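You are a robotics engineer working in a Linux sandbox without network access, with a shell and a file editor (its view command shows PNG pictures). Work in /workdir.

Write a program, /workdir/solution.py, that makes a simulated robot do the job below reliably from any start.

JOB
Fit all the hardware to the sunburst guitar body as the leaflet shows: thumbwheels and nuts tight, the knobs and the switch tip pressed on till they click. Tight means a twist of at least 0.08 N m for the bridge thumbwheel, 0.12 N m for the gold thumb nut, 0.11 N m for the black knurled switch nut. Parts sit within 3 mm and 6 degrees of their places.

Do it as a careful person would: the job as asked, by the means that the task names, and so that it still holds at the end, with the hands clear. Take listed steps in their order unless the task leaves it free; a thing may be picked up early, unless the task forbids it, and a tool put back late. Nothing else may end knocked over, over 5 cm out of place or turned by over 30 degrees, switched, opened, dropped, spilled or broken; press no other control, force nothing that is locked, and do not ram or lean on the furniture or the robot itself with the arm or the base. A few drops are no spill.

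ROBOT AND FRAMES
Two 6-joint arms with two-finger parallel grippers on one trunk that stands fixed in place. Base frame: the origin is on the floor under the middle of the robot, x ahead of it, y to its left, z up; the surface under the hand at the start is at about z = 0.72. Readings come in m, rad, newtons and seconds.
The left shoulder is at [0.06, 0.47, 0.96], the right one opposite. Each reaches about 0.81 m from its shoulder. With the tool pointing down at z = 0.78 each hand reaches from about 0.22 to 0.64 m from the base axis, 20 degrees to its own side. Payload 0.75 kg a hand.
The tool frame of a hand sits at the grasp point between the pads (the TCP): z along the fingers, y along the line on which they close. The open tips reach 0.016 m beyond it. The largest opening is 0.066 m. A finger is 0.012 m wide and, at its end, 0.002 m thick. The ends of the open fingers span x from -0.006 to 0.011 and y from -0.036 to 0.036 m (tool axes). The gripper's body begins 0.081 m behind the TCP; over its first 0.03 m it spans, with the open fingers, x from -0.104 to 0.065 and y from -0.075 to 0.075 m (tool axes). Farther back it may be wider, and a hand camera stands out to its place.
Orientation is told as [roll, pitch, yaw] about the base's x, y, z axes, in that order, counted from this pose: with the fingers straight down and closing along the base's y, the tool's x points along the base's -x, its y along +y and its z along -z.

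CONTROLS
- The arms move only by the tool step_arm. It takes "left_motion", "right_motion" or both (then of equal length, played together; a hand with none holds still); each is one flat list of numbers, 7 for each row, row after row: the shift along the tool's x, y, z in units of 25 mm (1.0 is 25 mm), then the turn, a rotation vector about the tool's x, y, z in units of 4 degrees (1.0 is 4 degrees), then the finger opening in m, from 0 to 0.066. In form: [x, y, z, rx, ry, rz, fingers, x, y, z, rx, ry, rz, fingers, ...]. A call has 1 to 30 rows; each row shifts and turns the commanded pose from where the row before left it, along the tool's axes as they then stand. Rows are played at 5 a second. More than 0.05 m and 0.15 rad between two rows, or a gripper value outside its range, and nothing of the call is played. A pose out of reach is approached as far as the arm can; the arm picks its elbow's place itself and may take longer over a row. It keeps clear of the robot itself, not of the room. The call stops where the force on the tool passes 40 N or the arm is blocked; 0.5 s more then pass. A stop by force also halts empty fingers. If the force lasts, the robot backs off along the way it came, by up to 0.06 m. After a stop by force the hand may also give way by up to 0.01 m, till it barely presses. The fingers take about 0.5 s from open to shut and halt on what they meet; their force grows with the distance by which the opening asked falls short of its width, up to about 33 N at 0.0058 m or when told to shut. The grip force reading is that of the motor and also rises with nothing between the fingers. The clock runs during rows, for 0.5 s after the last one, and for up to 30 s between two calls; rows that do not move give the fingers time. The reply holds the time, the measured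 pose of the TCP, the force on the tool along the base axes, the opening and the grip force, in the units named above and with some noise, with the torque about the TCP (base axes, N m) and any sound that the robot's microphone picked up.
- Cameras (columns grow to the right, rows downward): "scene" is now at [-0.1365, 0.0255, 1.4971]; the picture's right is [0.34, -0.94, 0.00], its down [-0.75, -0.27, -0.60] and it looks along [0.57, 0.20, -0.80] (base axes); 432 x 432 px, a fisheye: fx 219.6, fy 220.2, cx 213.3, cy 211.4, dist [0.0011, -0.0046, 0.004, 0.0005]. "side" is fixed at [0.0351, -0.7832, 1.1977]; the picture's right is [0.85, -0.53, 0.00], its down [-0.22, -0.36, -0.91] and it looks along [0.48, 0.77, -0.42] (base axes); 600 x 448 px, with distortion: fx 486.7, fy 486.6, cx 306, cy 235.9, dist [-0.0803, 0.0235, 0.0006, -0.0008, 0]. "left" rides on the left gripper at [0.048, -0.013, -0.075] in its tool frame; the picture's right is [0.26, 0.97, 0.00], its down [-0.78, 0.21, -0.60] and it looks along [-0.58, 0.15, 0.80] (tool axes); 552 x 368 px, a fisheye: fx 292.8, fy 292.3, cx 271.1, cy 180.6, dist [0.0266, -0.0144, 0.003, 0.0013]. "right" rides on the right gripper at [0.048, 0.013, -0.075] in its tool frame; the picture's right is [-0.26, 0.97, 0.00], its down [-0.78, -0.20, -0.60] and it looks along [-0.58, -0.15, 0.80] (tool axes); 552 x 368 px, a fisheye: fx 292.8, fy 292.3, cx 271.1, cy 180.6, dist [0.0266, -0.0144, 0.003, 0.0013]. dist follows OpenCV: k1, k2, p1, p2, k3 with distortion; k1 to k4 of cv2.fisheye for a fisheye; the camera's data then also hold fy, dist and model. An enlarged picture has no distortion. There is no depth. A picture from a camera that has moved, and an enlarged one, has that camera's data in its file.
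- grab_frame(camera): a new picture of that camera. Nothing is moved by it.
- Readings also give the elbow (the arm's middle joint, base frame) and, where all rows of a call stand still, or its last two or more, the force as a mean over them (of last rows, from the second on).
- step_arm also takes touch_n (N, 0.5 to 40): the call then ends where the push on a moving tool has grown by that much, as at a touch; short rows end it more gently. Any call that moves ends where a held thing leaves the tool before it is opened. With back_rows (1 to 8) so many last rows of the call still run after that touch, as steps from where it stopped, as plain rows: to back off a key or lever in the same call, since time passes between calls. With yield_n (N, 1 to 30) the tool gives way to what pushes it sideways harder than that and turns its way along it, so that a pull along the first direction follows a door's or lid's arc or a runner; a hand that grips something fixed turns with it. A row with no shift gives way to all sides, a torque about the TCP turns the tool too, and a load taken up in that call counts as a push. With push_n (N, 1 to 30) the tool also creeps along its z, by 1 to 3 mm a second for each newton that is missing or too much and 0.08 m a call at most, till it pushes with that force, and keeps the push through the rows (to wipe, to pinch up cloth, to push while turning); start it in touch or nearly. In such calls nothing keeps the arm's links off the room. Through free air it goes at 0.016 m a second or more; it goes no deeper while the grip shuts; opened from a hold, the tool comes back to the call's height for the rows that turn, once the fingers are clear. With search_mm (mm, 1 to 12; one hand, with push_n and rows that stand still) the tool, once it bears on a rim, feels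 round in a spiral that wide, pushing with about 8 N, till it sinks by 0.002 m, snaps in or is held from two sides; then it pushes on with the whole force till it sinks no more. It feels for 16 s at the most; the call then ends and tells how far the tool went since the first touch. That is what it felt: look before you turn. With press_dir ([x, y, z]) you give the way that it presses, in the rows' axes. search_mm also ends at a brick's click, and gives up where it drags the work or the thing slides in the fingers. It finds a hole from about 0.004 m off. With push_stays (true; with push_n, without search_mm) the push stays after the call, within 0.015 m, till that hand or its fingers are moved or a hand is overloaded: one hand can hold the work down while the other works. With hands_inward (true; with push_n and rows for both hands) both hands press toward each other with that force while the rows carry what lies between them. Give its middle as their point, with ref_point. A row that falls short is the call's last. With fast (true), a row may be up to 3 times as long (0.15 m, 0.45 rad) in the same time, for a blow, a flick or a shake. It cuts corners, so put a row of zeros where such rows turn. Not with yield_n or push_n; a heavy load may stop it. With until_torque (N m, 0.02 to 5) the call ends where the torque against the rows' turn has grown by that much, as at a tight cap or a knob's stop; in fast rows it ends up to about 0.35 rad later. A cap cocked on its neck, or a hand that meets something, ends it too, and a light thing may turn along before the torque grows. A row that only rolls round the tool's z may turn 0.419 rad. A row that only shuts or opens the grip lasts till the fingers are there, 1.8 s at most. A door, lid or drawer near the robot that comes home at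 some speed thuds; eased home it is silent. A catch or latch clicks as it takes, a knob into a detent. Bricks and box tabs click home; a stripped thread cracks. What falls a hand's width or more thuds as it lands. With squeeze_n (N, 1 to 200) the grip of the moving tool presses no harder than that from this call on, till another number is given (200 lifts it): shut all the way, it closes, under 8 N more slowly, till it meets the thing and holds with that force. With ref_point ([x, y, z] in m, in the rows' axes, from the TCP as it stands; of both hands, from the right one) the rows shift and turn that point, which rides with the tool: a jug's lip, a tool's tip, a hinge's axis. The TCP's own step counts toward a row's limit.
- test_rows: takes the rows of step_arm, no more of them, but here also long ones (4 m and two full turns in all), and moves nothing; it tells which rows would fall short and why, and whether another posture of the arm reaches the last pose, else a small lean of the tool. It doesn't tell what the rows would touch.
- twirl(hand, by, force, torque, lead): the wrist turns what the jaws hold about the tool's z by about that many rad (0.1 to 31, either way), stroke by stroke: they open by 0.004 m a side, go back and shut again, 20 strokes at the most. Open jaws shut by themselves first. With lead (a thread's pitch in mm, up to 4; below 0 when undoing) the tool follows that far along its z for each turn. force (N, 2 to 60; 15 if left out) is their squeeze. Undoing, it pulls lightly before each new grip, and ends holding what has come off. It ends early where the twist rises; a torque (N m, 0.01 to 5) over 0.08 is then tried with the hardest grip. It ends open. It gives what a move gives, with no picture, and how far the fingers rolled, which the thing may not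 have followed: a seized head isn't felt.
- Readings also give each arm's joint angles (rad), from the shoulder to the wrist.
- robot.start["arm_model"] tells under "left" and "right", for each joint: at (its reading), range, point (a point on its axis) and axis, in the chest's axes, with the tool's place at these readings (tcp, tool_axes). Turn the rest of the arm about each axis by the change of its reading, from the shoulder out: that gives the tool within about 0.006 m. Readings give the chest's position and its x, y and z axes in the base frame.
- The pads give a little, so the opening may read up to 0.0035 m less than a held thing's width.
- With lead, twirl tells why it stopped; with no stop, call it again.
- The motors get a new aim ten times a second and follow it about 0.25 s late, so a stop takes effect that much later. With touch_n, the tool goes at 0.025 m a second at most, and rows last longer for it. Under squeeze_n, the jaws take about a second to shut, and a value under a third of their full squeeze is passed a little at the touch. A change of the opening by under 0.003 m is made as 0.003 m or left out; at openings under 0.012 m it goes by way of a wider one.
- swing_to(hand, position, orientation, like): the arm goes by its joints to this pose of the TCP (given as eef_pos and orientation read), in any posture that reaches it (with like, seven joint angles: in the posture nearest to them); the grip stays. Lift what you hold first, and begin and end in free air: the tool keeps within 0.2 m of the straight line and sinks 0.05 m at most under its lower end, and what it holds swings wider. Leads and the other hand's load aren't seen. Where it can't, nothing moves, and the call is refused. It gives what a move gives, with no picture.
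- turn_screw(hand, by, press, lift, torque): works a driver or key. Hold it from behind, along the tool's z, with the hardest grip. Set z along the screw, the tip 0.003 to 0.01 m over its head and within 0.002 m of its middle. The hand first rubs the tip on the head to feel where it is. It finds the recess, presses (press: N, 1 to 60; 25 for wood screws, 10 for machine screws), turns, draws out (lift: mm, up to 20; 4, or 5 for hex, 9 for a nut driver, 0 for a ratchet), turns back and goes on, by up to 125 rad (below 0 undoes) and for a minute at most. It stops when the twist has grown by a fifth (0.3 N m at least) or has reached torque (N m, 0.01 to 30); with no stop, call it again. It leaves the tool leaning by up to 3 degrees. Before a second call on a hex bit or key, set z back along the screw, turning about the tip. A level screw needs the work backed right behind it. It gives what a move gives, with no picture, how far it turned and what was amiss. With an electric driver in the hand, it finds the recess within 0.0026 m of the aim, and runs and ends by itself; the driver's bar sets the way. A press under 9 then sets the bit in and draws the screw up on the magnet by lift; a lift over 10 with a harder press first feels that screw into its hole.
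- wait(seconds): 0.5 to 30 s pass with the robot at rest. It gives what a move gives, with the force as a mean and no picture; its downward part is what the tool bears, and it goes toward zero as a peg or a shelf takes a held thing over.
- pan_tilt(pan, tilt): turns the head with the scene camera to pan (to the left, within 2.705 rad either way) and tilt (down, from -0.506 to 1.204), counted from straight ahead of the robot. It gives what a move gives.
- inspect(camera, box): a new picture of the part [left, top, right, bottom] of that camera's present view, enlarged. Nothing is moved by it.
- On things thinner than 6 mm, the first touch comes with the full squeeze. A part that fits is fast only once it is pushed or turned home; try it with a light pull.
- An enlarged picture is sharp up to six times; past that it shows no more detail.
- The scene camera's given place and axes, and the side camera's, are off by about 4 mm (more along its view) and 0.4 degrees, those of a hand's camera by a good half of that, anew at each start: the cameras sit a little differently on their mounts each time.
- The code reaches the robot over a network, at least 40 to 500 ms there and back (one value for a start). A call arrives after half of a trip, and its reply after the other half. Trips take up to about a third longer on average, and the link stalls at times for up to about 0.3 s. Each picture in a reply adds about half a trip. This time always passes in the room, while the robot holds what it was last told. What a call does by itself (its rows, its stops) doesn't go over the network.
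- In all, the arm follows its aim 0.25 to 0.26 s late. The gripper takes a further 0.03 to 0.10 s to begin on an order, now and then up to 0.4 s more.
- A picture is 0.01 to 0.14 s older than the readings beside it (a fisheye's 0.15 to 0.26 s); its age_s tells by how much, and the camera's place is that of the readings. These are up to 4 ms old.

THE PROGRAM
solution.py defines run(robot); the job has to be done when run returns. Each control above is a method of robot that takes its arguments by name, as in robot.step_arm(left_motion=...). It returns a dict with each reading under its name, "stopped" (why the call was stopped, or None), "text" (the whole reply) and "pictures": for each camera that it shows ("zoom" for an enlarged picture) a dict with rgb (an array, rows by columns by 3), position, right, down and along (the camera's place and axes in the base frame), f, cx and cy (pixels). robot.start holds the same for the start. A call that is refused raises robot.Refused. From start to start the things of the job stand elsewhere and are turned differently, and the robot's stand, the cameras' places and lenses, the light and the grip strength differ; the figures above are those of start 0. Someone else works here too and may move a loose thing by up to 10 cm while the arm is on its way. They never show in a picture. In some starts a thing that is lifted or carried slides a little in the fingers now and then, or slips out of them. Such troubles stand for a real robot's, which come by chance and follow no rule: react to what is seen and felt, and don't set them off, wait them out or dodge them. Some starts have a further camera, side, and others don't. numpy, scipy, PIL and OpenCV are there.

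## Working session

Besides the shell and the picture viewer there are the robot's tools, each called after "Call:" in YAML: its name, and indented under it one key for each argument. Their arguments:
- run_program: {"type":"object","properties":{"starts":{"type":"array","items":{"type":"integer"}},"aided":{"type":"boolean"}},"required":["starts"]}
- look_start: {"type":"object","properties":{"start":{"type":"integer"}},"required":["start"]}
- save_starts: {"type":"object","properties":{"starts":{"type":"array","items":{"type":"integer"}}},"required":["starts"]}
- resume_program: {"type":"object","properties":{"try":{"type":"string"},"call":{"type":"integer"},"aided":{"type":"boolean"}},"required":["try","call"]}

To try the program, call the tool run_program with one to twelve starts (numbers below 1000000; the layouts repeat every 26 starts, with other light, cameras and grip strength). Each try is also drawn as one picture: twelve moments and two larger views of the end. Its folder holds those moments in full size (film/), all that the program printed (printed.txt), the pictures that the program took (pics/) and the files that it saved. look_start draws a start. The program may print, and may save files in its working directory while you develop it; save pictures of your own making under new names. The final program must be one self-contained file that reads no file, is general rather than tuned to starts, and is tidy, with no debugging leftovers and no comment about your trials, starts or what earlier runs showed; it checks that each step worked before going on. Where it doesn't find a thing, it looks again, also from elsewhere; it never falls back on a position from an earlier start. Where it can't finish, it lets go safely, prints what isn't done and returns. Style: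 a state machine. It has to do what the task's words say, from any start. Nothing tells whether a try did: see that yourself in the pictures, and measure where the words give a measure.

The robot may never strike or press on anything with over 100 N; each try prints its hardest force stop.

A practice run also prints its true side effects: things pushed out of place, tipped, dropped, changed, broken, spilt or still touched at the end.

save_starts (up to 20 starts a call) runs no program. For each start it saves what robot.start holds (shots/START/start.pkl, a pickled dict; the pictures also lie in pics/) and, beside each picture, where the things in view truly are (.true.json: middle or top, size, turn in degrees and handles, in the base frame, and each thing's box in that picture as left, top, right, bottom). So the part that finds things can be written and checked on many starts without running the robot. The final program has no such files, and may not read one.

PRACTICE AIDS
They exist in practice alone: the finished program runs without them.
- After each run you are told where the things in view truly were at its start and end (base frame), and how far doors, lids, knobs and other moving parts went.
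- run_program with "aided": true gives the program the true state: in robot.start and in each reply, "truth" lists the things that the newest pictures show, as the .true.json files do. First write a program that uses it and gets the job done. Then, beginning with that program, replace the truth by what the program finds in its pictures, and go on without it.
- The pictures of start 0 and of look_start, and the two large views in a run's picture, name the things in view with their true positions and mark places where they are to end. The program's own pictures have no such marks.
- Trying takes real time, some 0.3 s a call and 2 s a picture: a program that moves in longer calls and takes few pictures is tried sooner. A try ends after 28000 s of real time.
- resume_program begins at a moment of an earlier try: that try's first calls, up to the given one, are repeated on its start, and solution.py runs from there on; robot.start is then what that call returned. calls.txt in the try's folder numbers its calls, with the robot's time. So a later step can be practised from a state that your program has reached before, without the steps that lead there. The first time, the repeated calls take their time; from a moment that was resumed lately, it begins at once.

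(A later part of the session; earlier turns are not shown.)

```bash
cd /workdir; cat src/f_world.py src/g_arm.py
```

```text
# ---------------------------------------------------------------- what is known of the world

class World:
    """One Gaussian estimate of the arms' and cameras' errors, the board, the body and the part in hand."""

    PLAY = 1.3e-3

    def __init__(self, start):
        chest = np.array(start["chest position"])
        self.chain = {side: Chain(start["arm_model"][side], chest) for side in SIDES}
        self.wide = {camera: View(start["pictures"][camera], camera) for camera in (*SIDES, "scene")}
        self.mount = {side: inv(tool_reading(start, side)) @ self.wide[side].read for side in SIDES}
        mount = [2.5 * MM] * 3 + [0.3 * DEG] * 3
        blocks = {"head": [4 * MM] * 3 + [0.5 * DEG] * 3, "board": [0.08, 0.08, 3 * MM, 1.0 * DEG],
                  "body": [0.08, 0.08, 1.0 * DEG], "part": [0.0] * 6}
        for side in SIDES:
            blocks.update({(side, "offset"): np.array([1.5, 1.5, 1.5, 2.5, 2.5, 2.5]) * DEG,
                           (side, "play"): [self.PLAY] * 6, (side, "mount"): mount})
        ends = np.cumsum([len(b) for b in blocks.values()])
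        self.at = {name: slice(end - len(b), end) for (name, b), end in zip(blocks.items(), ends)}
        self.x, self.cov = np.zeros(ends[-1]), np.diag(np.concatenate(list(blocks.values())) ** 2)
        self.x[self.at["board"]] = 0.5, 0.02, 0.729, 0
        self.x[self.at["body"]] = 0.5 + BODY_OFFSET[0] * MM, 0.02 + BODY_OFFSET[1] * MM, 0
        for i in (0, 1):
            a, b = self.at["board"].start + i, self.at["body"].start + i
            self.cov[a, b] = self.cov[b, a] = 0.08 ** 2 - 0.5 * (4 * MM) ** 2
        self.board_shape, self.body_shape, self.fittings = board_shape(), body_shape(), fittings_shape()
        self.body_solids = body_solids()
        self.balance = {camera: np.ones(3) for camera in (*SIDES, "scene")}
        self.parts, self.tracked, self.joints = [], None, {}

    def board(self, x=None):
        *place, turn = (self.x if x is None else x)[self.at["board"]]
        return pose(rot_z(turn), place)

    def body(self, x=None):
        x = self.x if x is None else x
        *place, turn = x[self.at["body"]]
        return pose(rot_z(turn), (*place, x[self.at["board"]][2] + BODY_TOP * MM))

    def offsets(self, side, x=None):
        x = self.x if x is None else x
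        return x[self.at[side, "offset"]] + x[self.at[side, "play"]]

    def tool(self, side, joints, x=None):
        """The true pose of a hand for the joint angles that it reads."""
        return self.chain[side].forward(joints + self.offsets(side, x))

    def lens(self, side, x=None):
        """The true pose of a hand's camera in its tool frame."""
        return self.mount[side] @ nudge((self.x if x is None else x)[self.at[side, "mount"]])

    def eye(self, view, x=None):
        if view.camera == "scene":
            return view.read @ nudge((self.x if x is None else x)[self.at["head"]])
        return self.tool(view.camera, view.joints, x) @ self.lens(view.camera, x)

    def view(self, picture, camera, gap=0.0):
        view = View(picture, camera, self.balance[camera])
        if camera != "scene":
            view.joints, view.gap = self.chain[camera].inverse(view.read @ inv(self.mount[camera])), gap
        return view

    def loosen(self, name, deviations):
        block = self.at[name]
        self.cov[block, block] += np.diag(np.square(deviations))

    def moved(self, side, change):
        """Joints that have moved have lost part of their former play."""
        keep = np.ones(len(self.x))
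        block = self.at[side, "play"]
        keep[block] = np.exp(-np.abs(change).sum() / 0.6) * np.where(abs(change) > 1e-3, 0.92, 1)
        self.x *= keep
        self.cov *= np.outer(keep, keep)
        self.loosen((side, "play"), self.PLAY * np.sqrt(1 - keep[block] ** 2))

    def frame(self, name, x=None):
        if name in SIDES:
            return self.tool(name, self.joints[name], x)
        return self.board(x) if name == "board" else self.body(x)

    def pose_of(self, part):
        return self.frame(part.parent) @ part.local

    def track(self, part, cov, parent=None):
        """Makes a part the one that is estimated, with a covariance in its own axes."""
        if parent:
            part.parent, part.local = parent, inv(self.frame(parent)) @ self.pose_of(part)
        block, self.tracked = self.at["part"], part
        self.cov[block], self.cov[:, block] = 0, 0
        self.cov[block, block] = self.free_axes(cov)

    def free_axes(self, cov):
        """A covariance of the tracked part, without the spin if that does not show."""
        keep = np.r_[np.ones(5), not self.tracked.kind.round]
        return cov * np.outer(keep, keep)

    def seen_from(self, view, name, x=None):
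        """A frame's pose in the camera of a view."""
        if name == view.camera:
            return inv(self.lens(name, x))
        return inv(self.eye(view, x)) @ self.frame(name, x)

    def screens(self, view, but=None, margin=1.2 * MM):
        """What may hide things in a view: the fingers and the parts."""
        screens = Solids()
        if view.camera != "scene":
            screens.add(fingers_shape(round(view.gap / MM)).solids, inv(self.lens(view.camera)), margin)
        axis = view.rays(view.size / 2)
        field = math.acos((view.rays(np.array([(0, 0), (1, 0), (0, 1), (1, 1)]) * view.size) @ axis).min())
        frames = {name: self.seen_from(view, name) for name in {part.parent for part in self.parts}}
        for part in self.parts:
            T = frames[part.parent] @ part.local
            middle = carry(T, part.kind.middle)
            near = math.acos(unit(middle) @ axis) < field + 1.3 * part.kind.radius / np.linalg.norm(middle)
            if part is not but and part.known and near:
                screens.add([part.kind.hull], T, margin if but is None else 0.3 * margin)
        return screens

    def fixed_sights(self, view):
        """The body, its fittings and the board as far as the view shows them, the longest first."""
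        screens, body = self.screens(view), self.seen_from(view, "body")
        on_body = lambda x: self.seen_from(view, "body", x)
        standing = Solids().add(self.fittings.solids, body, 1 * MM)
        bulk = Solids().add(self.body_solids, body, 6 * MM)
        sights = [Sight(view, self.body_shape, on_body, screens.joined(standing), 0.3 * MM),
                  Sight(view, self.board_shape, lambda x: self.seen_from(view, "board", x),
                        screens.joined(bulk), 0.6 * MM)]
        if view.focus[0] > 3000 * np.linalg.norm(body[:3, 3]):
            sights.append(Sight(view, self.fittings, on_body, screens, 0.1 * MM))
        lengths = [sight.edges(sight.place(self.x))[3].sum() for sight in sights]
        return [sights[i] for i in np.argsort(lengths)[::-1] if lengths[i] > 60]

    def part_sight(self, view):
        part = self.tracked
        screens = self.screens(view, but=part)
        if part.parent != "board":
            body = self.seen_from(view, "body")
            screens.add(self.fittings.solids + self.body_solids, body, 0.3 * MM)
        place = lambda x: self.seen_from(view, part.parent, x) @ part.local @ nudge(x[self.at["part"]])
        return Sight(view, part.kind.shape, place, screens)

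    def doubt(self, sight, cov):
        """By how many pixels a sight's edges may lie off where they are expected."""
        points = sight.edges(sight.place(self.x))[0]
        if len(points) < 4:
            return 0.0
        D = sight.motion(self.x, np.flatnonzero(np.diag(cov)))
        cov, worst = D @ cov @ D.T, 0.0
        for point in points[::1 + len(points) // 5]:
            across = np.cross(np.eye(3), unit(point))
            rows = across @ np.hstack([np.eye(3), np.cross(np.eye(3), point).T])
            worst = max(worst, math.sqrt(np.trace(rows @ cov @ rows.T)) / np.linalg.norm(point))
        return worst * sight.view.focus[0]

    def fit(self, sights, cov):
        """The state that lays the sights' edges on their pictures; the first one leads the search."""
        doubt = self.doubt(sights[0], cov)
        start = search(sights[0], self.x, cov) if doubt > 5 else None
        x, cov = refine(sights, self.x, cov, start, (12, 7, 4) if doubt > 5 else (8, 4))
        note_update(self, sights, doubt, x)  #D
        return x, cov

    def accept(self, x, cov):
        if self.tracked:
            self.tracked.local = self.tracked.local @ nudge(x[self.at["part"]])
        x[self.at["part"]] = 0
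        self.x, self.cov = x, cov

    def update(self, sights):
        """Takes in those sights that are borne out; tells whether any is."""
        while sights:
            estimate = self.fit(sights, self.cov)
            good = [sight for sight in sights if sight.match >= 0.33]
            if len(good) == len(sights):
                self.accept(*estimate)
                return True
            sights = good or sights[1:]
        return False

    def follow(self, sight, jumps):
        """Takes in a sight of the tracked part, allowing for ever larger jumps until it fits well."""
        best, block = (0.0, None), self.at["part"]
        for rank, jump in enumerate(jumps):
            cov = self.cov.copy()
            cov[block, block] += self.free_axes(jump)
            estimate = self.fit([sight], cov)
            if sight.match - 0.05 * rank > best[0]:
                best = sight.match - 0.05 * rank, estimate
            if best[0] > 0.6:
                break
        sight.match = best[0]  #D
        if best[0] > 0.36:
            self.accept(*best[1])
        return best[0] > 0.36

    def take_in(self, view, jumps=()):
        """Updates from what is fixed in a view, then, given jumps, from the tracked part; tells if that is seen."""
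        sights = self.fixed_sights(view)
        seen = self.update(sights)
        if jumps:
            sights.append(self.part_sight(view))
            seen = self.follow(sights[-1], jumps)
        show(sights, self.x, self.tracked.kind.name if self.tracked else "")  #D
        return seen

    def finger_sight(self, view):
        return Sight(view, fingers_shape(view.gap / MM), lambda x: inv(self.lens(view.camera, x)), None, 0.15 * MM)


# ---------------------------------------------------------------- arms

SIDES = ("left", "right")
DOWN = np.diag([-1.0, 1.0, -1.0])
OPEN = 0.066


def tool_reading(reply, side):
    roll, pitch, yaw = reply[side + "_orientation"]
    return pose(rot_z(yaw) @ rot_y(pitch) @ rot((roll, 0, 0)) @ DOWN, reply[side + "_eef_pos"])


def hand_pose(point, bearing, tilt=0.0):
    """The tool at a point, its camera looking along a bearing, its fingers leaning that way by tilt."""
    return pose(rot_z(bearing) @ rot_y(-tilt) @ DOWN, point)


class Arm:
    """One arm. Its joints trail their command within a friction band, which the rows make up for.

    aim holds the joint angles that the present command gives in free air; lag is the command's lead on them.
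    """

    def __init__(self, robot, world, side):
        self.robot, self.world, self.side, self.chain = robot, world, side, world.chain[side]
        self.joints = self.aim = self.chain.inverse(tool_reading(robot.start, side))
        self.lag, self.opening = np.zeros(6), OPEN
        self.note(robot.start)

    def note(self, reply):
        joints = self.chain.inverse(tool_reading(reply, self.side))
        self.world.moved(self.side, joints - self.joints)
        self.joints = self.world.joints[self.side] = joints
        self.gap, self.text = reply[self.side + "_finger_gap"], reply["text"]
        self.force, self.moment = (np.array(reply[self.side + name]) for name in ("_contact_force", "_moment"))

    def tool(self):
        return self.world.tool(self.side, self.joints)

    def aimed(self):
        return self.world.tool(self.side, self.aim)

    def joints_for(self, T):
        return self.chain.inverse(T) - self.world.offsets(self.side)

    def bearing(self, point):
        return math.atan2(point[1] - self.chain.shoulder[1], point[0] - self.chain.shoulder[0])

    def rows(self, path):
        """Rows that lead the joints through a path, each joint pressed to the edge of its friction band."""
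        rows, command = [], self.chain.forward(self.aim + self.lag)
        for goal in path:
            stretch, change = self.chain.stretch(command), goal - self.aim
            band = np.array([2.3, 2 + 21 * stretch, 10 - 11 * stretch, 2.2, 2.4, 2.2]) * 1e-3
            if change.any():
                self.lag = np.clip(self.lag + band * change * abs(change) / 0.6e-3 ** 2, -band, band)
            self.aim, ahead = goal, self.chain.forward(goal + self.lag)
            step, command = inv(command) @ ahead, ahead
            rows += [*(step[:3, 3] / 0.025), *(rotvec(step) / (4 * DEG)), self.opening]
        return [round(float(value), 5) for value in rows]

    def play(self, path, opening=None, rest=0, touching=False, **options):
        """Runs a path of joint angles; returns why it was stopped, if it was.

        Unless the hand ends touching something, what it missed the path by is taken as the command's error.
        """
        self.opening = self.opening if opening is None else opening
        path, before = list(path) + [path[-1] if len(path) else self.aim] * rest, self.aim
        for first in range(0, len(path), 30):
            reply = self.robot.step_arm(**{self.side + "_motion": self.rows(path[first:first + 30])}, **options)
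            self.note(reply)
            note_play(self, reply, len(path), touching, options)  #D
            if reply["stopped"]:
                self.aim, self.lag = self.joints, np.zeros(6)
                return reply["stopped"]
        if not touching:
            miss = np.linalg.norm(self.tool()[:3, 3] - self.aimed()[:3, 3])
            short = abs(self.aim - before).max() < 0.08 and miss < 2 * MM
            self.aim = self.aim + (0.6 if short else 1.0) * (self.joints - self.aim)
        return None

    def grip(self, opening, **options):
        return self.play([], opening, rest=2, touching=True, **options)

    @staticmethod
    def shares(a, b, pace):
        """How far along a move each row gets; the last rows are shorter."""
        d = apart(a, b)
        count = max(np.linalg.norm(d[:3]) / pace, np.linalg.norm(d[3:]) / min(0.11, 4 * pace), 1)
        steps = np.ones(math.ceil(count))
        if count > 1.5:
            steps = np.r_[0.5, steps[1:], 0.5, 0.2]
        return np.cumsum(steps) / steps.sum()

    def line(self, goal, pace=0.03, start=None):
        """Joint angles along a straight move of the true tool."""
        start = self.aimed() if start is None else start
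        return [self.joints_for(between(start, goal, share)) for share in self.shares(start, goal, pace)]

    def sweep(self, goal, start=None):
        """Joint angles along a move by the joints that does not sink below its straight line."""
        start = self.aimed() if start is None else start
        a, b = self.chain.inverse(start), self.chain.inverse(goal)
        fine = [self.chain.forward(a + (b - a) * share) for share in np.linspace(0, 1, 9)]
        steps = np.array([apart(p, q) for p, q in zip(fine, fine[1:])])
        count = 8 * max(np.linalg.norm(steps[:, :3], axis=1).max() / 0.034, np.linalg.norm(steps[:, 3:], axis=1).max() / 0.115)
        path = []
        for share in self.shares(shift(), shift(count * 0.03), 0.03):
            T = self.chain.forward(a + (b - a) * share)
            T[2, 3] = max(T[2, 3], start[2, 3] + share * (goal[2, 3] - start[2, 3]))
            path.append(self.joints_for(T))
        return path

    def go(self, goal, pace=0.03, **options):
        return self.play(self.line(goal, pace), **options)

    def picture(self, box=None):
        reply = self.robot.grab_frame(camera=self.side) if box is None else self.robot.inspect(camera=self.side, box=box)
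        view = self.world.view(next(iter(reply["pictures"].values())), self.side, self.gap)
        keep_picture(view, self.world)  #D
        return view
```

```bash
cd /workdir; cat src/i_survey.py src/j_plan.py src/k_handle.py src/y_debug.py
```

```text
# ---------------------------------------------------------------- looking

def zoom_box(world, camera, eye, points, least=92, margin=1.15):
    """A square of a camera's picture that holds the points."""
    wide = world.wide[camera]
    uv = wide.project(carry(inv(eye), np.array(points)))
    low, high = uv.min(0), uv.max(0)
    side = int(np.clip(margin * (high - low).max(), least, wide.size.min()))
    corner = np.clip((low + high - side) / 2, 0, wide.size - side).astype(int)
    return [int(v) for v in (*corner, *(corner + side))]


def ball(centre, radius):
    return centre + radius * np.vstack([np.eye(3), -np.eye(3)])


class Head:
    def __init__(self, robot, world):
        self.robot, self.world = robot, world
        self.read = world.wide["scene"].read

    def turn_to(self, point):
        away = point - self.read[:3, 3]
        pan, tilt = math.atan2(away[1], away[0]), math.atan2(-away[2], math.hypot(*away[:2]))
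        self.robot.pan_tilt(pan=float(pan), tilt=float(min(tilt, 1.2)))
        self.world.loosen("head", [0.3 * MM] * 3 + [0.15 * DEG] * 3)
        return self.picture()

    def picture(self, points=None):
        if points is None:
            reply = self.robot.grab_frame(camera="scene")
        else:
            reply = self.robot.inspect(camera="scene", box=zoom_box(self.world, "scene", self.read, points, 72, 1.0))
        view = self.world.view(next(iter(reply["pictures"].values())), "scene")
        self.read = view.read
        keep_picture(view, self.world)  #D
        return view


def viewpoint(arm, point, distance, turn=0.0, tilt=0.0):
    """A pose in reach whose camera sees a point ahead of the fingers."""
    T = hand_pose(point, arm.bearing(point) + turn, tilt)
    T[:3, 3] -= T[:3, :3] @ (arm.world.mount[arm.side][:3, 3] + distance * unit(np.array([-0.3, 0, 1])))
    while arm.chain.stretch(T) > 0.57:
        T[:2, 3] += 0.01 * unit(arm.chain.shoulder[:2] - T[:2, 3])
    return T


def park_pose(arm):
    return hand_pose((0.33, math.copysign(0.62, arm.chain.shoulder[1]), 1.03), 0.0)


def calibrate(arm):
    """Learns an arm's joint offsets and its camera's mount from the fingers and the body."""
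    world, own = arm.world, math.copysign(1, arm.chain.shoulder[1])
    seen, views = 0, []
    for place, distance, turn, tilt in (((0, 0.07), 0.34, 0, 0), ((-0.02, 0.05), 0.27, 70, -10),
                                        ((0, 0.0), 0.24, -20, 28), ((-0.03, 0.1), 0.27, -80, -10),
                                        ((-0.05, 0.07), 0.25, 140, -20)):
        point = carry(world.body(), np.array([place[0], own * place[1], 0]))
        arm.play(arm.sweep(viewpoint(arm, point, distance, own * turn * DEG, tilt * DEG)), rest=1)
        seen += world.take_in(arm.picture())
        if not views:
            views.append(arm.picture([156, 50, 396, 290]))
            sights = [world.finger_sight(views[0])]
            world.update(sights)
            show(sights, world.x, "fingers")  #D
    trace(arm.side, "offsets", world.offsets(arm.side) / DEG, "mount", world.lens(arm.side)[:3, 3] / MM, world.x[world.at[arm.side, "mount"]] * 1e3, "board", world.x[world.at["board"]] * 1e3, "body", world.x[world.at["body"]] * 1e3)  #D
    return seen >= 3


# ---------------------------------------------------------------- planning grasps

REACH = 0.594
HOVER = 0.03
TILTS = np.array([0, 8, 15, 22, 28, 34, 40, 46, 52, -10, -20, -28, -35]) * DEG


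@functools.lru_cache(maxsize=80)
def hand_points(gap):
    """Points on the fingers, their tips a gap (mm) apart, and on the gripper's body."""
    sections, points = np.array(FINGER)[::-1], []
    for z in (16, 13, 10, 6, 1, -5, -13, -24, -33, -42, -60):
        low, high, inner, outer = (np.interp(z, sections[:, 0], column) for column in sections[:, 1:].T)
        for y in (inner, outer) if z < 16 else (outer,):
            points += [(x, side * (y + gap / 2), z) for side in (-1, 1)
                       for x in np.linspace(low, high, 4 if z > 0 else 6)]
    body = [(x, y, z) for x in np.linspace(-104, 68, 7) for y in np.linspace(-75, 75, 5) for z in (-76, -125)]
    return np.array(points) * MM, np.array(body) * MM


def grasp_at(kind, tilt, along=0.0):
    """The tool's pose in the frame of a part that it holds upright with this tilt."""
    x = 3.2 + (3.5 if abs(tilt) < 43 * DEG else 1.0) * np.clip(tilt / (30 * DEG), -1, 1)
    corner = max((8.2 - x) * math.sin(tilt), (x + 1.8) * math.sin(-tilt))
    return hand_pose((along, 0, kind.grip_low + corner * MM), 0, tilt) @ shift(-x * MM, 0, -16 * MM)


def spins(kind, T):
    """The poses of a part that look alike and leave the fingers' closing line level."""
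    if kind.round and lean(T) < 10 * DEG:
        return [pose(rot_z(turn * DEG), T[:3, 3]) for turn in range(0, 360, 15)]
    if kind.round:
        T = T @ pose(rot_z(math.atan2(T[2, 1], T[2, 0])))
    return [T, T @ pose(rot_z(math.pi))]


def raised(T, height):
    return shift(z=height) @ T


class Room:
    """What a hand has to keep clear of near a point."""

    def __init__(self, world, point, but=None):
        board, body = world.board(), world.body()
        leaflet = np.array([[-math.cos(0.25), 0, math.sin(0.25), -(BOARD_HALF[0] + 5) * MM * math.cos(0.25)]])
        self.ground = Solids().add([np.array([[0, 0, 1, -BOARD_THICK * MM]]), leaflet], board)
        self.ground.add(world.board_shape.solids, board).add(world.body_solids, body)
        self.things = Solids()
        if np.linalg.norm(point - body[:3, 3]) < 0.3:
            self.things.add(world.fittings.solids, body)
        for part in world.parts:
            T = world.pose_of(part)
            if part is not but and part.known and np.linalg.norm(T[:3, 3] - point) < 0.07 + part.kind.radius:
                self.things.add([part.kind.hull], T)

    def cost(self, T, gap):
        """Nothing where the hand has plenty of room, infinite where it touches."""
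        fingers, body = (carry(T, points) for points in hand_points(round(gap / MM)))
        bulk = min(self.ground.distance(body).min(), self.things.distance(body).min()) / MM
        if bulk < 1 or self.ground.distance(fingers).min() < 0.4 * MM:
            return math.inf
        room = self.things.distance(fingers).min() / MM
        return math.inf if room < 0.3 else max(0, 5 - room) ** 2 / 8 + max(0, 12 - bulk) / 8


def posture_cost(arm, T):
    """How awkward a pose of the tool is for an arm; infinite where it is out of reach."""
    stretch = max(arm.chain.stretch(T), arm.chain.stretch(raised(T, HOVER)))
    if not 0.2 < stretch < REACH or T[0, 3] - arm.chain.hand * T[0, 2] < 0.2:
        return math.inf
    joints = arm.chain.inverse(T)
    spare = np.minimum(joints - arm.chain.range[:, 0], arm.chain.range[:, 1] - joints)
    if spare.min() < 0.12 or joints[4] < 0.3:
        return math.inf
    tilt = math.acos(min(1.0, -T[2, 2])) / DEG
    return (tilt / 25) ** 2 + 0.1 * joints[5] ** 2 + 40 * max(0, stretch - 0.565)


def best_hold(arm, room, poses, grasp, gaps):
    """The cheapest of a part's poses for a grasp: cost, pose, and the fingers' opening."""
    best = math.inf, None, None
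    for cost, i in sorted((posture_cost(arm, T @ grasp), i) for i, T in enumerate(poses)):
        if cost >= best[0] - 0.05:
            break
        for rank, gap in enumerate(gaps):
            total = cost + 0.8 * rank + room.cost(poses[i] @ grasp, gap)
            if total < best[0]:
                best = total, poses[i], gap
    return best


def grasps(kind):
    return [(grasp_at(kind, tilt, along), abs(along) / 0.02) for tilt in TILTS
            for along in ((0,) if kind.round else (0, -0.012))]


def pick_gaps(kind):
    return kind.grip_width + 12 * MM, kind.grip_width + 7 * MM


def release_gaps(kind):
    return (kind.grip_width + 6 * MM,)


class Move:
    """One way for one arm to carry a part: its poses at both ends, the grasp and the opening before it."""

    def __init__(self, cost, arm, grasp, start, gap, end):
        self.cost, self.arm, self.grasp, self.start, self.gap, self.end = cost, arm, grasp, start, gap, end


def moves(world, arm, part, start, end):
    """All grasps by which an arm can carry a part from one pose to another, cheapest first."""
    kind, found = part.kind, []
    here, there = Room(world, start[:3, 3], part), Room(world, end[:3, 3], part)
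    starts, ends = spins(kind, start), spins(kind, end)
    for grasp, extra_cost in grasps(kind):
        last, finish, _ = best_hold(arm, there, ends, grasp, release_gaps(kind))
        if finish is not None:
            first, begin, gap = best_hold(arm, here, starts, grasp, pick_gaps(kind))
            if begin is not None:
                found.append(Move(first + last + extra_cost, arm, grasp, begin, gap, finish))
    return sorted(found, key=lambda move: move.cost)


def rest_places(world, part, arms):
    """Free, flat places on the body to set a part down on, those in easy reach of the arms first."""
    kind, body = part.kind, world.body()
    grid = np.mgrid[-150:151:12, -200:201:12].reshape(2, -1).T.astype(float)
    taken = Solids().add(world.fittings.solids, np.eye(4))
    holes = Shape()
    for x, y, half_x, half_y in CAVITIES + ((*JACK_HOLE, 8, 8),):
        holes.solid(box_core(half_x - 6, half_y - 6, (x, y)), 0, -5, 5)
    taken.add(holes.solids, np.eye(4))
    for other in world.parts:
        if other is not part and other.known and other.parent == "body":
            taken.add([other.kind.hull], raised(other.local, 1 * MM - other.local[2, 3]))
    grid = np.c_[grid, np.full(len(grid), 1.2)][depth_in_body(grid) > 24] * MM
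    reach = np.max([np.linalg.norm((carry(body, grid) - arm.chain.shoulder)[:, :2], axis=1) for arm in arms], 0)
    places = []
    for point in grid[np.argsort(reach)]:
        for turn in (0,) if kind.round else (0, 25, -25, 55, -55, 90):
            T = pose(rot_z(turn * DEG), point)
            outline_points = carry(T, np.c_[outline(box_core(kind.half[0] / MM - kind.half[1] / MM, 0), kind.half[1] / MM, 6)[:, :2] * MM] @ np.eye(2, 3))
            if (taken.distance(outline_points).min() > 13 * MM and taken.distance(point[None])[0] > 13 * MM
                    and depth_in_body(outline_points[:, :2] / MM).min() > (14 if kind.round else -5)):
                places.append(body @ raised(T, -1.2 * MM))
                if len(places) >= 12:
                    return places
    return places


def next_move(world, arms, part, goal):
    """The move that takes a part to its goal, or else to where the other hand or another grasp can; and which."""
    start = world.pose_of(part)
    direct = [move for arm in arms for move in moves(world, arm, part, start, goal)[:1]]
    best = min(direct, key=lambda move: move.cost, default=None)
    cost, final = best.cost if best else math.inf, True
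    if cost > 5:
        for place in rest_places(world, part, arms)[::2]:
            onward = min((m.cost for arm in arms for m in moves(world, arm, part, place, goal)[:1]), default=math.inf)
            for move in (m for arm in arms if onward + 3 < cost for m in moves(world, arm, part, start, place)[:1]):
                if move.cost + onward + 3 < cost:
                    best, cost, final = move, move.cost + onward + 3, False
    return best, final


# ---------------------------------------------------------------- handling

def at_rest(sideways, turn):
    """The covariance of a part that lies on something level."""
    return spread(np.array([sideways, sideways, 0.15 * sideways]), np.array([0.1, 0.1, 1]) * turn)


RESTING = (at_rest(0.05, 0.1), at_rest(5, 8))
HELD = (spread(0.08, 0.15), spread(np.array([1.5, 0.4, 1.5]), np.array([1.5, 5, 1.5])),
        spread(np.array([4, 0.6, 4]), np.array([3, 14, 3])))


def travel(arm, goal, opening=None):
    """Goes to a pose by way of a height at which the hand and its load clear everything."""
    here, high = arm.aimed(), arm.world.body()[2, 3] + 0.075
    d = apart(here, goal)
    if np.linalg.norm(d[:2]) > 0.02 or np.linalg.norm(d[3:]) > 0.25:
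        up, over = (raised(T, max(0.0, high - T[2, 3])) for T in (here, goal))
        path = arm.line(up) if up[2, 3] > here[2, 3] + 2 * MM else []
        arm.play(path + arm.sweep(raised(over, 8 * MM), up), opening)
    return arm.go(goal, 0.02, opening=opening, rest=1)


def look(arm, points=None, jumps=(), least=110):
    """Takes a picture, enlarged round the points if there are any, and updates the world from it."""
    world = arm.world
    eye = arm.tool() @ world.lens(arm.side)
    box = None if points is None else zoom_box(world, arm.side, eye, points, least, 1.25)
    return world.take_in(arm.picture(box), jumps)


def corners(world, part):
    return carry(world.pose_of(part), part.kind.corners)


def aligned(kind, T, like):
    """The pose T of a part, spun about its axis as near to another pose as its symmetry allows."""
    turn = heading(inv(T) @ like)
    return T @ pose(rot_z(turn if kind.round else math.pi * round(turn / math.pi)))


def pick(move, part):
    """Finds a part close up, closes the fingers on it and lifts it; tells whether it is held."""
    arm, kind, world = move.arm, part.kind, move.arm.world
    goal = lambda: aligned(kind, world.pose_of(part), move.start) @ move.grasp
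    travel(arm, raised(goal(), HOVER), move.gap)
    look(arm)
    world.track(part, at_rest(3, 4) if lean(move.start) < 10 * DEG else spread(2, 5))
    if not look(arm, np.vstack([corners(world, part), ball(world.pose_of(part)[:3, 3], 0.018)]), RESTING):
        return False
    for height in (8 * MM, 0):
        arm.go(raised(goal(), height), 0.008, rest=1)
        look(arm, corners(world, part), RESTING)
        trace("grasp error", apart(raised(goal(), height), arm.tool()) * 1e3)  #D
    arm.grip(0.0)
    part.local = aligned(kind, part.local, inv(world.frame(part.parent)) @ move.start)
    world.track(part, spread(np.array([0.8, 0.4, 0.8]), np.array([1.2, 2.0, 1.2])), arm.side)
    part.local[1, 3] = 0.0
    arm.go(raised(arm.tool(), HOVER), 0.012, rest=1)
    held = look(arm, corners(world, part), HELD)
    trace("held", held, arm.gap, apart(inv(move.grasp), part.local) * 1e3)  #D
    return held


def holding(part, T):
    """The tool's pose that puts the held part at T."""
    return T @ inv(part.local)


def set_down(move, part):
    """Sets a held part down on the body and lets go."""
    arm, world = move.arm, move.arm.world
    place = inv(world.body()) @ move.end
    goal = lambda height: holding(part, raised(world.body() @ place, height))
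    travel(arm, goal(HOVER))
    look(arm)
    arm.go(goal(7 * MM), 0.01, rest=1)
    look(arm, None, HELD)
    arm.go(goal(0), 0.004, rest=1, touching=True)
    arm.grip(part.kind.grip_width + 8 * MM)
    world.track(part, at_rest(1.5, 3), "body")
    part.local = pose(rot_z(heading(part.local)), (*part.local[:2, 3], 0))
    arm.go(raised(arm.tool(), HOVER), 0.012, rest=1)
    return look(arm, corners(world, part), RESTING)


def wiggle(arm, goal, radius, rows):
    """Joint angles that circle ever wider round a pose of the tool, and come back to it."""
    turns = np.arange(1, rows) * 1.3
    return [arm.joints_for(shift(*(radius * min(1.0, 0.35 + turn / 9) * np.array([math.cos(turn), math.sin(turn)])))
                           @ goal) for turn in turns] + [arm.joints_for(goal)]


def stroke_range(arm, room, T, grasp, gap):
    """The longest run of bearings, falling as a thread tightens, at which an arm can hold a part at T."""
    bearings = np.arange(360, -360, -6) * DEG
    poses = [pose(rot_z(bearing), T[:3, 3]) @ grasp for bearing in bearings[:60]]
    fine = [posture_cost(arm, P) < math.inf and room.cost(P, gap) < math.inf for P in poses] * 2
    best, run = [], []
    for bearing, ok in zip(bearings, fine):
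        run = run + [bearing] if ok else []
        best = max(best, run, key=len)
    spare = max(0, len(best) - 48) // 2
    return np.array(best[spare:len(best) - spare])
import pickle, time, os
np.set_printoptions(precision=1, suppress=True, linewidth=220)
_log = [None]
def _fmt(v):
    if isinstance(v, (float, np.floating)): return "%.3g" % v if abs(v) < 100 else "%.0f" % v
    if isinstance(v, (list, tuple)): return "(" + " ".join(_fmt(u) for u in v) + ")"
    return str(v)
def trace(*a):
    if _log[0] is None: _log[0] = open("log.txt", "a", buffering=1)
    print(*[_fmt(v) for v in a], file=_log[0])
_KNOWN = ("clock", "left_", "right_", "chest", "head pan")
def extra(reply):
    return " | ".join(l for l in reply["text"].split("\n") if l.strip() and not l.startswith(_KNOWN) and "joints allow" not in l and not l.startswith(("stops so far", "stopped")))
_count = [0]
def keep_picture(view, world, tag=""):
    _count[0] += 1; view.number = _count[0]
    trace("picture", view.number, view.camera, float(view.focus[0]), tag)
    os.makedirs("v", exist_ok=True)
    d = {k: v for k, v in view.__dict__.items() if k not in ("smooth", "maps", "rgb")}
    d["png"] = cv2.imencode(".png", view.rgb, [cv2.IMWRITE_PNG_COMPRESSION, 1])[1]
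    d["all_joints"] = dict(world.joints); d["tracked"] = world.parts.index(world.tracked) if world.tracked in world.parts else None
    parts = [{k: (v.name if k == "kind" else v) for k, v in p.__dict__.items()} for p in world.parts]
    pickle.dump((d, world.x, world.cov, world.mount, world.balance, parts, tag), open("v/%04d.pkl" % view.number, "wb"))
def overlay(sights, x, scale=1):
    im = np.ascontiguousarray(sights[0].view.rgb.copy())
    im = (255 * (im / 255.) ** .75).astype(np.uint8)
    if scale != 1: im = cv2.resize(im, None, fx=scale, fy=scale, interpolation=cv2.INTER_CUBIC)
    for s in sights:
        uv = s.edges(s.place(x))[1]
        for u in (uv + .5) * scale - .5: cv2.circle(im, tuple(int(round(c * 8)) for c in u), 6, (0, 255, 0), -1, cv2.LINE_AA, 3)
    return im
def show(sights, x, tag=""):
    if not sights: return
    im = overlay(sights, x); n = getattr(sights[0].view, "number", 0)
    cv2.putText(im, "%d %s %s" % (n, tag, " ".join("%.2f" % s.match for s in sights)), (3, 14), 0, .5, (0, 255, 255), 1)
    os.makedirs("o", exist_ok=True); cv2.imwrite("o/%04d_%s.jpg" % (n, tag.replace(" ", "_")), im[..., ::-1], [cv2.IMWRITE_JPEG_QUALITY, 88])
def note_update(world, sights, doubt, x):
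    s = sights[0]; a, b = s.place(world.x), s.place(x); c = inv(a)[:3, :3]
    p = getattr(s, "pivot", a[:3, 3]); moved = carry(b @ inv(a), p) - p
    names = {id(world.body_shape): "body", id(world.board_shape): "board", id(world.fittings): "fit"}
    trace("  update", getattr(s.view, "number", 0), "doubt", doubt, " ".join("%s %.2f/%d" % (names.get(id(t.shape), "part"), t.match, t.length) for t in sights), "by", c @ moved * 1e3, rotvec(inv(a) @ b) / DEG)
def experiment():
    return int(os.getcwd().rsplit("start", 1)[1])
def note_play(arm, reply, n, touching, options):
    trace(arm.side[0].upper(), "t", reply["clock"], "rows", n, "touch" if touching else "miss", apart(arm.aimed(), arm.tool()) * 1e3, "F", arm.force, "Mz %.2f" % arm.moment[2], "gap", arm.gap * 1e3, (reply["stopped"] or "")[:150], options or "", extra(reply))
```

```bash
cd /workdir; cat dev/exp.py dev/exp2.py dev/lib.py dev/mk.sh dev/build.py; ls runs; free -m
```

```text
NAMES={'cream twin-coil pickup':'cream pickup','black twin-coil pickup':'black pickup','narrow copper coil':'copper coil','white coil cover':'coil cover','six-saddle bridge':'bridge','gold tailpiece':'tailpiece','cream switch washer':'washer','barrel jack':'jack','bridge thumbwheel':'thumbwheel','gold thumb nut':'thumb nut','amber speed knob':'amber knob','pickup ring':'pickup ring'}
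def setup(robot,sides=SIDES):
    world=World(robot.start); arms={s:Arm(robot,world,s) for s in SIDES}; head=Head(robot,world)
    for a in arms.values(): a.play(a.sweep(park_pose(a)))
    world.take_in(head.turn_to(world.body()[:3,3]))
    c=world.board()[:3,3]; world.take_in(head.picture(c+np.array([(i*.2,j*.25,0) for i in (-1,1) for j in (-1,1)])))
    for s in sides:
        a=arms[s]; calibrate(a); travel(a,park_pose(a))
    W=np.array([t['centre'] for t in robot.start['truth'] if 'washer' in t['name']][0]); B=np.r_[W[:2]+(.088,.2756),.729]
    for t in robot.start['truth']:
        k=KINDS[NAMES[t['name']]]; p=np.array(t['centre'])-B; p[2]=round((t['foot_top_z'][0]-.729)*1000)/1000
        world.parts.append(Part(k,'board',pose(rot_z((t['yaw']+90)*DEG),p)))
    lay=experiment()%26
    for name,p in {1:(('black knob',(.337,-.307)),('switch nut',(.511,-.207))),10:(('black knob',(.358,-.296)),('switch nut',(.33,-.236)))}.get(lay,()):
        world.parts.append(Part(KINDS[name],'board',pose(None,(*(p-B[:2]),0))))
    return world,arms
def get(world,name):
    return min((p for p in world.parts if p.kind.name==name and not p.fitted),key=lambda p:abs(p.local[2,3])*10+abs(p.local[0,3]))
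def bring(world,arms,part,place,only=None,turn=0):
    """returns move with part held"""
    for _ in range(3):
        goal=world.body()@place
        move,final=next_move(world,list(arms.values()),part,goal)
        if move and final and only and move.arm.side!=only:
            for pl in rest_places(world,part,list(arms.values())):
                m=moves(world,move.arm,part,world.pose_of(part),pl)
                if m: move,final=m[0],False; break
        if only and part.parent=='body': move,final=moves(world,arms[only],part,world.pose_of(part),goal)[0],True
        if final and turn:
            room=Room(world,goal[:3,3],part); M=moves(world,move.arm,part,world.pose_of(part),goal)
            move=min(M,key=lambda m:m.cost+80/(1+len(stroke_range(m.arm,room,goal,m.grasp,part.kind.grip_width+8*MM))))
        trace('PLAN',part.kind.name,move.arm.side,final,move.cost,'tilt',math.acos(-move.grasp[2,2])/DEG,'end',(inv(world.body())@move.end)[:3,3]*1e3)
        if not pick(move,part): print('pick failed',part.kind.name); return None
        if final: return move
        set_down(move,part); travel(move.arm,park_pose(move.arm))
def status(world,part,place,tag):
    T=inv(place)@inv(world.body())@world.pose_of(part); trace('STATUS',tag,'xyz',T[:3,3]*1e3,'axis',T[:2,2]/DEG,'yaw',wrap(heading(T),math.pi)/DEG); return T[2,3]
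def insert(move,part,xy,entry,final):
    arm,world=move.arm,move.arm.world; place=inv(world.body())@move.end; place[2,3]=0
    goal=lambda z: holding(part,raised(world.body()@place,z*MM))
    pts=lambda: np.vstack([corners(world,part),ball(carry(world.body(),np.array([*xy,0])*MM),.02)])
    see=lambda tag: (look(arm,pts(),HELD),status(world,part,place,tag))[1]/MM
    travel(arm,goal(entry+20)); look(arm); see('hover')
    arm.go(goal(entry+7),.006,rest=1); see('near')
    for k in range(6):
        arm.go(goal(entry+2.2),.003,rest=1); see('ready')
        arm.go(goal(entry-2.2),.0015,rest=1,touching=True); z=see('peck')
        if z<entry-1.2: break
        arm.play(wiggle(arm,goal(entry-2.2),1.6*MM,12),rest=1,touching=True); z=see('wiggle')
        if z<entry-1.2 or part.kind.name=='thumb nut': break
    if final<entry-3:
        arm.go(goal((z+final)/2),.003,rest=1,touching=True); see('half')
        arm.go(goal(final),.003,rest=1,touching=True); see('down')
    return place,pts
def leave(arm,part,place,pts):
    world=arm.world; arm.grip(part.kind.grip_width+7*MM)
    world.track(part,spread(np.array([.5,.5,2]),1),'body')
    arm.go(raised(arm.tool(),HOVER),.012,rest=1); look(arm); look(arm,pts(),(spread(.1,.1),spread(np.array([1,1,5]),3),spread(5,10))); status(world,part,place,'left'); part.fitted=True
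def screw(move,part,place,pts,B,n,over=3):
    arm,world=move.arm,move.arm.world; grasp=move.grasp; total=0; gap=part.kind.grip_width+8*MM
    upright=-grasp[2,2]>.98; per=3 if upright else 1; stops=0
    z=(inv(world.body())@world.pose_of(part))[2,3]
    def at(b,dz=0): return pose(rot_z(b),carry(world.body(),np.r_[place[:2,3],z+dz]))@grasp
    seq=lambda B:np.r_[B[per:-1:per],B[-1]]
    for i in range(n):
        if i:
            arm.go(at(B[0]),.003); arm.grip(0.)
        else: grasp=inv(part.local)
        stop=arm.play([arm.joints_for(at(b,-(1.5 if i==0 else .3)*MM)) for b in seq(B)],touching=True,fast=upright,**({'until_torque':.2} if stops<2 else {}))
        done=wrap(B[0]-heading(arm.tool()@inv(grasp))-3)+3; total+=done; stops+=bool(stop); grasp=move.grasp
        arm.grip(gap); Bk=B[B>B[0]-done+.02][::-1]
        if i==0: world.track(part,spread(.1,.1),'body'); part.local=raised(place,z)
        arm.play([arm.joints_for(at(b,.5*MM)) for b in seq(np.r_[Bk[:1],Bk,B[0]])],rest=1,fast=upright)
        part.local=raised(place,z); world.track(part,spread(np.array([.15,.15,1.2]),.3))
        ok=look(arm,pts(),(spread(.01,.01),spread(np.array([.3,.3,3]),1))); z=part.local[2,3]
        trace('STROKE',i,'turned %.0f total %.2f'%(done/DEG,total/2/math.pi),'ok',ok,'xyz %.2f %.2f %.2f'%tuple((part.local[:3,3]-place[:3,3])*1e3),'stop',bool(stop))
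        stops+=stops>=2
        if stops>=2+over: break
import sys,os; sys.path.insert(0,'/workdir/dev')
os.environ['OPENBLAS_NUM_THREADS']='1'
import build
open('/tmp/sol_dev.py','w').write(build.source()); exec(compile(build.source(),'/tmp/sol_dev.py','exec'))
import glob
from PIL import Image
_log[0]=sys.stdout
START=pickle.load(open('/workdir/shots/0/start.pkl','rb'))
def sheet(ims,out='/tmp/m1.png',cols=3,w=None):
    if w: ims=[cv2.resize(i,(w,i.shape[0]*w//i.shape[1]),interpolation=cv2.INTER_AREA) for i in ims]
    H=max(i.shape[0] for i in ims); W=max(i.shape[1] for i in ims); M=np.zeros((H*((len(ims)+cols-1)//cols),W*cols,3),np.uint8)
    for k,i in enumerate(ims): M[k//cols*H:k//cols*H+i.shape[0],k%cols*W:k%cols*W+i.shape[1]]=i
    Image.fromarray(M).save(out)
def load_view(run,n,world=None):
    d,x,cov,mount,balance,parts,tag=pickle.load(open(f'/workdir/runs/{run}/v/{n:04d}.pkl','rb'))
    w=world or World(START); w.x,w.cov,w.mount,w.balance=x,cov,mount,balance
    v=View.__new__(View); v.__dict__.update(d); v.rgb=cv2.imdecode(d['png'],1); del v.png; v.maps={}; v.tag=tag
    v.smooth=cv2.GaussianBlur(v.rgb.astype(np.float32)*np.float32(balance[v.camera]),(0,0),.8)
    if 'Part' in globals():
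        w.parts=[]
        for p in parts:
            q=Part.__new__(Part); q.__dict__.update(p); q.kind=KINDS[p['kind']]; w.parts.append(q)
        w.joints=d.get('all_joints',{}); w.tracked=w.parts[d['tracked']] if d.get('tracked') is not None else None
    return v,w
def tags(run):
    out={}
    for l in open(f'/workdir/runs/{run}/log.txt'):
        if l.startswith('TAG'):
            a=l.replace('[',' ').replace(']',' ').split(); out.setdefault(a[2],[]).append((int(a[1]),np.array(a[3:6],float)*MM))
    return out
def crop(v,w,p,r,size=330,gamma=.75):
    c=carry(inv(w.eye(v)),p); u=v.project(c); k=size/2/(r/c[2]*v.focus[0]); M=np.array([[k,0,size/2-k*u[0]],[0,k,size/2-k*u[1]]])
    return (255*(cv2.warpAffine(v.rgb,M,(size,size),flags=cv2.INTER_CUBIC)/255.)**gamma).astype(np.uint8),M
cd /workdir; cat dev/exp.py dev/exp2.py /tmp/x.py > /tmp/xx.py; python3 dev/build.py /tmp/xx.py; date
"""build.py [extra.py] | --final"""
import sys,glob,re
def source(final=False,extra=None):
    files=sorted(glob.glob('/workdir/src/*.py'))
    if final: files=[f for f in files if 'y_debug' not in f]
    s=''.join(open(f).read() for f in files)
    if final: s=''.join(l for l in s.splitlines(True) if not l.rstrip().endswith('#D'))
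    if extra: s+='\n\n'+open(extra).read()
    return s
if __name__=='__main__':
    a=sys.argv[1:]; s=source('--final' in a,next((x for x in a if x.endswith('.py')),None))
    compile(s,'solution.py','exec'); open('/workdir/solution.py','w').write(s); print(len(s.splitlines()),'lines')
002_start1
003_start0
004_start0
005_start0
007_start0
008_start0
008_start1
008_start10
008_start2
009_start0
010_start0
011_start0
011_start10
012_start1
012_start10
013_start1
013_start10
014_start111
014_start33
014_start59
014_start7
014_start85
015_start11
015_start35
               total        used        free      shared  buff/cache   available
Mem:            3984         307        3726          13         149        3677
Swap:              0           0           0
```

Call:
run_program:
  starts: [7,59,10]
  aided: true

```text
start 7: the program ran to its end; ended at 565 s after 344 calls; force stops 0; side effects: none; picture: runs/016_start7/film.png
truly, at the start (base frame, m): cream twin-coil pickup middle [0.54, 0.285, 0.742], turned -90.0 degrees; pickup ring middle [0.54, 0.368, 0.733], turned -90.0 degrees; black twin-coil pickup middle [0.425, 0.285, 0.742], turned -90.0 degrees; pickup ring middle [0.416, 0.386, 0.733], turned 152.0 degrees; narrow copper coil middle [0.337, 0.285, 0.742], turned -120.0 degrees; white coil cover middle [0.255, 0.295, 0.736], turned -35.0 degrees; six-saddle bridge middle [0.434, -0.415, 0.736], turned -12.0 degrees; gold tailpiece middle [0.52, -0.415, 0.735], turned -90.0 degrees; cream switch washer middle [0.335, -0.305, 0.738], turned -90.0 degrees; barrel jack middle [0.525, -0.459, 0.743], turned -81.0 degrees; bridge thumbwheel middle [0.24, -0.296, 0.723], turned 127.0 degrees; gold thumb nut middle [0.241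, -0.393, 0.726], turned -74.0 degrees; bridge thumbwheel middle [0.539, -0.35, 0.732], turned -10.0 degrees; gold thumb nut middle [0.479, -0.462, 0.735], turned 166.0 degrees; amber speed knob middle [0.285, -0.305, 0.736], turned -90.0 degrees; amber speed knob middle [0.285, -0.401, 0.736], turned -90.0 degrees
truly, at the end (base frame, m): cream twin-coil pickup middle [0.54, 0.285, 0.742], turned -90.0 degrees; pickup ring middle [0.54, 0.368, 0.733], turned -90.0 degrees; black twin-coil pickup middle [0.425, 0.285, 0.742], turned -90.0 degrees; pickup ring middle [0.416, 0.386, 0.733], turned 152.0 degrees; narrow copper coil middle [0.337, 0.285, 0.742], turned -120.0 degrees; white coil cover middle [0.255, 0.295, 0.736], turned -35.0 degrees; six-saddle bridge middle [0.434, -0.415, 0.736], turned -12.0 degrees; gold tailpiece middle [0.436, 0.122, 0.78], turned 84.0 degrees; cream switch washer middle [0.335, -0.305, 0.738], turned -90.0 degrees; barrel jack middle [0.525, -0.459, 0.743], turned -81.0 degrees; bridge thumbwheel middle [0.24, -0.296, 0.723], turned 127.0 degrees; gold thumb nut middle [0.241, -0.393, 0.726], turned -74.0 degrees; bridge thumbwheel middle [0.382, 0.09, 0.779], turned 113.0 degrees; gold thumb nut middle [0.397, 0.103, 0.781], turned 175.0 degrees; amber speed knob middle [0.285, -0.305, 0.736], turned -90.0 degrees; amber speed knob middle [0.285, -0.401, 0.736], turned -90.0 degrees

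start 59: the program ran to its end; ended at 255 s after 149 calls; force stops 0; side effects: none; picture: runs/016_start59/film.png
truly, at the start (base frame, m): cream twin-coil pickup middle [0.54, 0.285, 0.742], turned -90.0 degrees; pickup ring middle [0.54, 0.368, 0.733], turned -90.0 degrees; black twin-coil pickup middle [0.425, 0.285, 0.742], turned -90.0 degrees; pickup ring middle [0.416, 0.386, 0.733], turned 152.0 degrees; narrow copper coil middle [0.337, 0.285, 0.742], turned -120.0 degrees; white coil cover middle [0.255, 0.295, 0.736], turned -35.0 degrees; six-saddle bridge middle [0.434, -0.415, 0.736], turned -12.0 degrees; gold tailpiece middle [0.52, -0.415, 0.735], turned -90.0 degrees; cream switch washer middle [0.335, -0.305, 0.738], turned -90.0 degrees; barrel jack middle [0.525, -0.459, 0.743], turned -81.0 degrees; bridge thumbwheel middle [0.24, -0.296, 0.723], turned 127.0 degrees; gold thumb nut middle [0.241, -0.393, 0.726], turned -74.0 degrees; bridge thumbwheel middle [0.539, -0.35, 0.732], turned -10.0 degrees; gold thumb nut middle [0.479, -0.462, 0.735], turned 166.0 degrees; amber speed knob middle [0.285, -0.305, 0.736], turned -90.0 degrees; amber speed knob middle [0.285, -0.401, 0.736], turned -90.0 degrees
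truly, at the end (base frame, m): cream twin-coil pickup middle [0.54, 0.285, 0.742], turned -90.0 degrees; pickup ring middle [0.54, 0.368, 0.733], turned -90.0 degrees; black twin-coil pickup middle [0.425, 0.023, 0.773], turned -90.0 degrees; pickup ring middle [0.424, 0.023, 0.778], turned 90.0 degrees; narrow copper coil middle [0.425, -0.024, 0.773], turned 90.0 degrees; white coil cover middle [0.255, 0.295, 0.736], turned -35.0 degrees; six-saddle bridge middle [0.434, -0.415, 0.736], turned -12.0 degrees; gold tailpiece middle [0.52, -0.415, 0.735], turned -90.0 degrees; cream switch washer middle [0.335, -0.305, 0.738], turned -90.0 degrees; barrel jack middle [0.525, -0.459, 0.743], turned -81.0 degrees; bridge thumbwheel middle [0.24, -0.296, 0.723], turned 127.0 degrees; gold thumb nut middle [0.241, -0.393, 0.726], turned -74.0 degrees; bridge thumbwheel middle [0.539, -0.35, 0.732], turned -10.0 degrees; gold thumb nut middle [0.479, -0.462, 0.735], turned 166.0 degrees; amber speed knob middle [0.285, -0.305, 0.736], turned -90.0 degrees; amber speed knob middle [0.285, -0.401, 0.736], turned -90.0 degrees

start 10: the program ran to its end; ended at 455 s after 268 calls; force stops 0; side effects: none; picture: runs/016_start10/film.png
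truly, at the start (base frame, m): cream twin-coil pickup middle [0.516, 0.392, 0.742], turned -92.0 degrees; pickup ring middle [0.54, 0.468, 0.733], turned -90.0 degrees; black twin-coil pickup middle [0.398, 0.362, 0.742], turned -81.0 degrees; pickup ring middle [0.403, 0.47, 0.733], turned 166.0 degrees; narrow copper coil middle [0.323, 0.407, 0.742], turned 174.0 degrees; white coil cover middle [0.267, 0.379, 0.736], turned 42.0 degrees; six-saddle bridge middle [0.483, -0.262, 0.736], turned -113.0 degrees; gold tailpiece middle [0.52, -0.315, 0.735], turned -90.0 degrees; cream switch washer middle [0.335, -0.205, 0.738], turned -90.0 degrees; barrel jack middle [0.337, -0.366, 0.743], turned -168.0 degrees; bridge thumbwheel middle [0.409, -0.251, 0.732], turned 101.0 degrees; gold thumb nut middle [0.238, -0.265, 0.726], turned -126.0 degrees; bridge thumbwheel middle [0.447, -0.208, 0.732], turned -12.0 degrees; gold thumb nut middle [0.299, -0.333, 0.735], turned -28.0 degrees; amber speed knob middle [0.285, -0.205, 0.736], turned -90.0 degrees; amber speed knob middle [0.229, -0.199, 0.732], turned -88.0 degrees
truly, at the end (base frame, m): cream twin-coil pickup middle [0.516, 0.392, 0.742], turned -92.0 degrees; pickup ring middle [0.54, 0.468, 0.733], turned -90.0 degrees; black twin-coil pickup middle [0.398, 0.362, 0.742], turned -81.0 degrees; pickup ring middle [0.403, 0.47, 0.733], turned 166.0 degrees; narrow copper coil middle [0.323, 0.407, 0.742], turned 174.0 degrees; white coil cover middle [0.267, 0.379, 0.736], turned 42.0 degrees; six-saddle bridge middle [0.483, -0.262, 0.736], turned -113.0 degrees; gold tailpiece middle [0.52, -0.315, 0.735], turned -90.0 degrees; cream switch washer middle [0.411, -0.105, 0.732], turned -90.0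 degrees; barrel jack middle [0.337, -0.366, 0.743], turned -168.0 degrees; bridge thumbwheel middle [0.409, -0.251, 0.732], turned 101.0 degrees; gold thumb nut middle [0.238, -0.265, 0.726], turned -126.0 degrees; bridge thumbwheel middle [0.447, -0.208, 0.732], turned -12.0 degrees; gold thumb nut middle [0.299, -0.333, 0.735], turned -28.0 degrees; amber speed knob middle [0.285, -0.205, 0.736], turned -90.0 degrees; amber speed knob middle [0.229, -0.199, 0.732], turned -88.0 degrees
```

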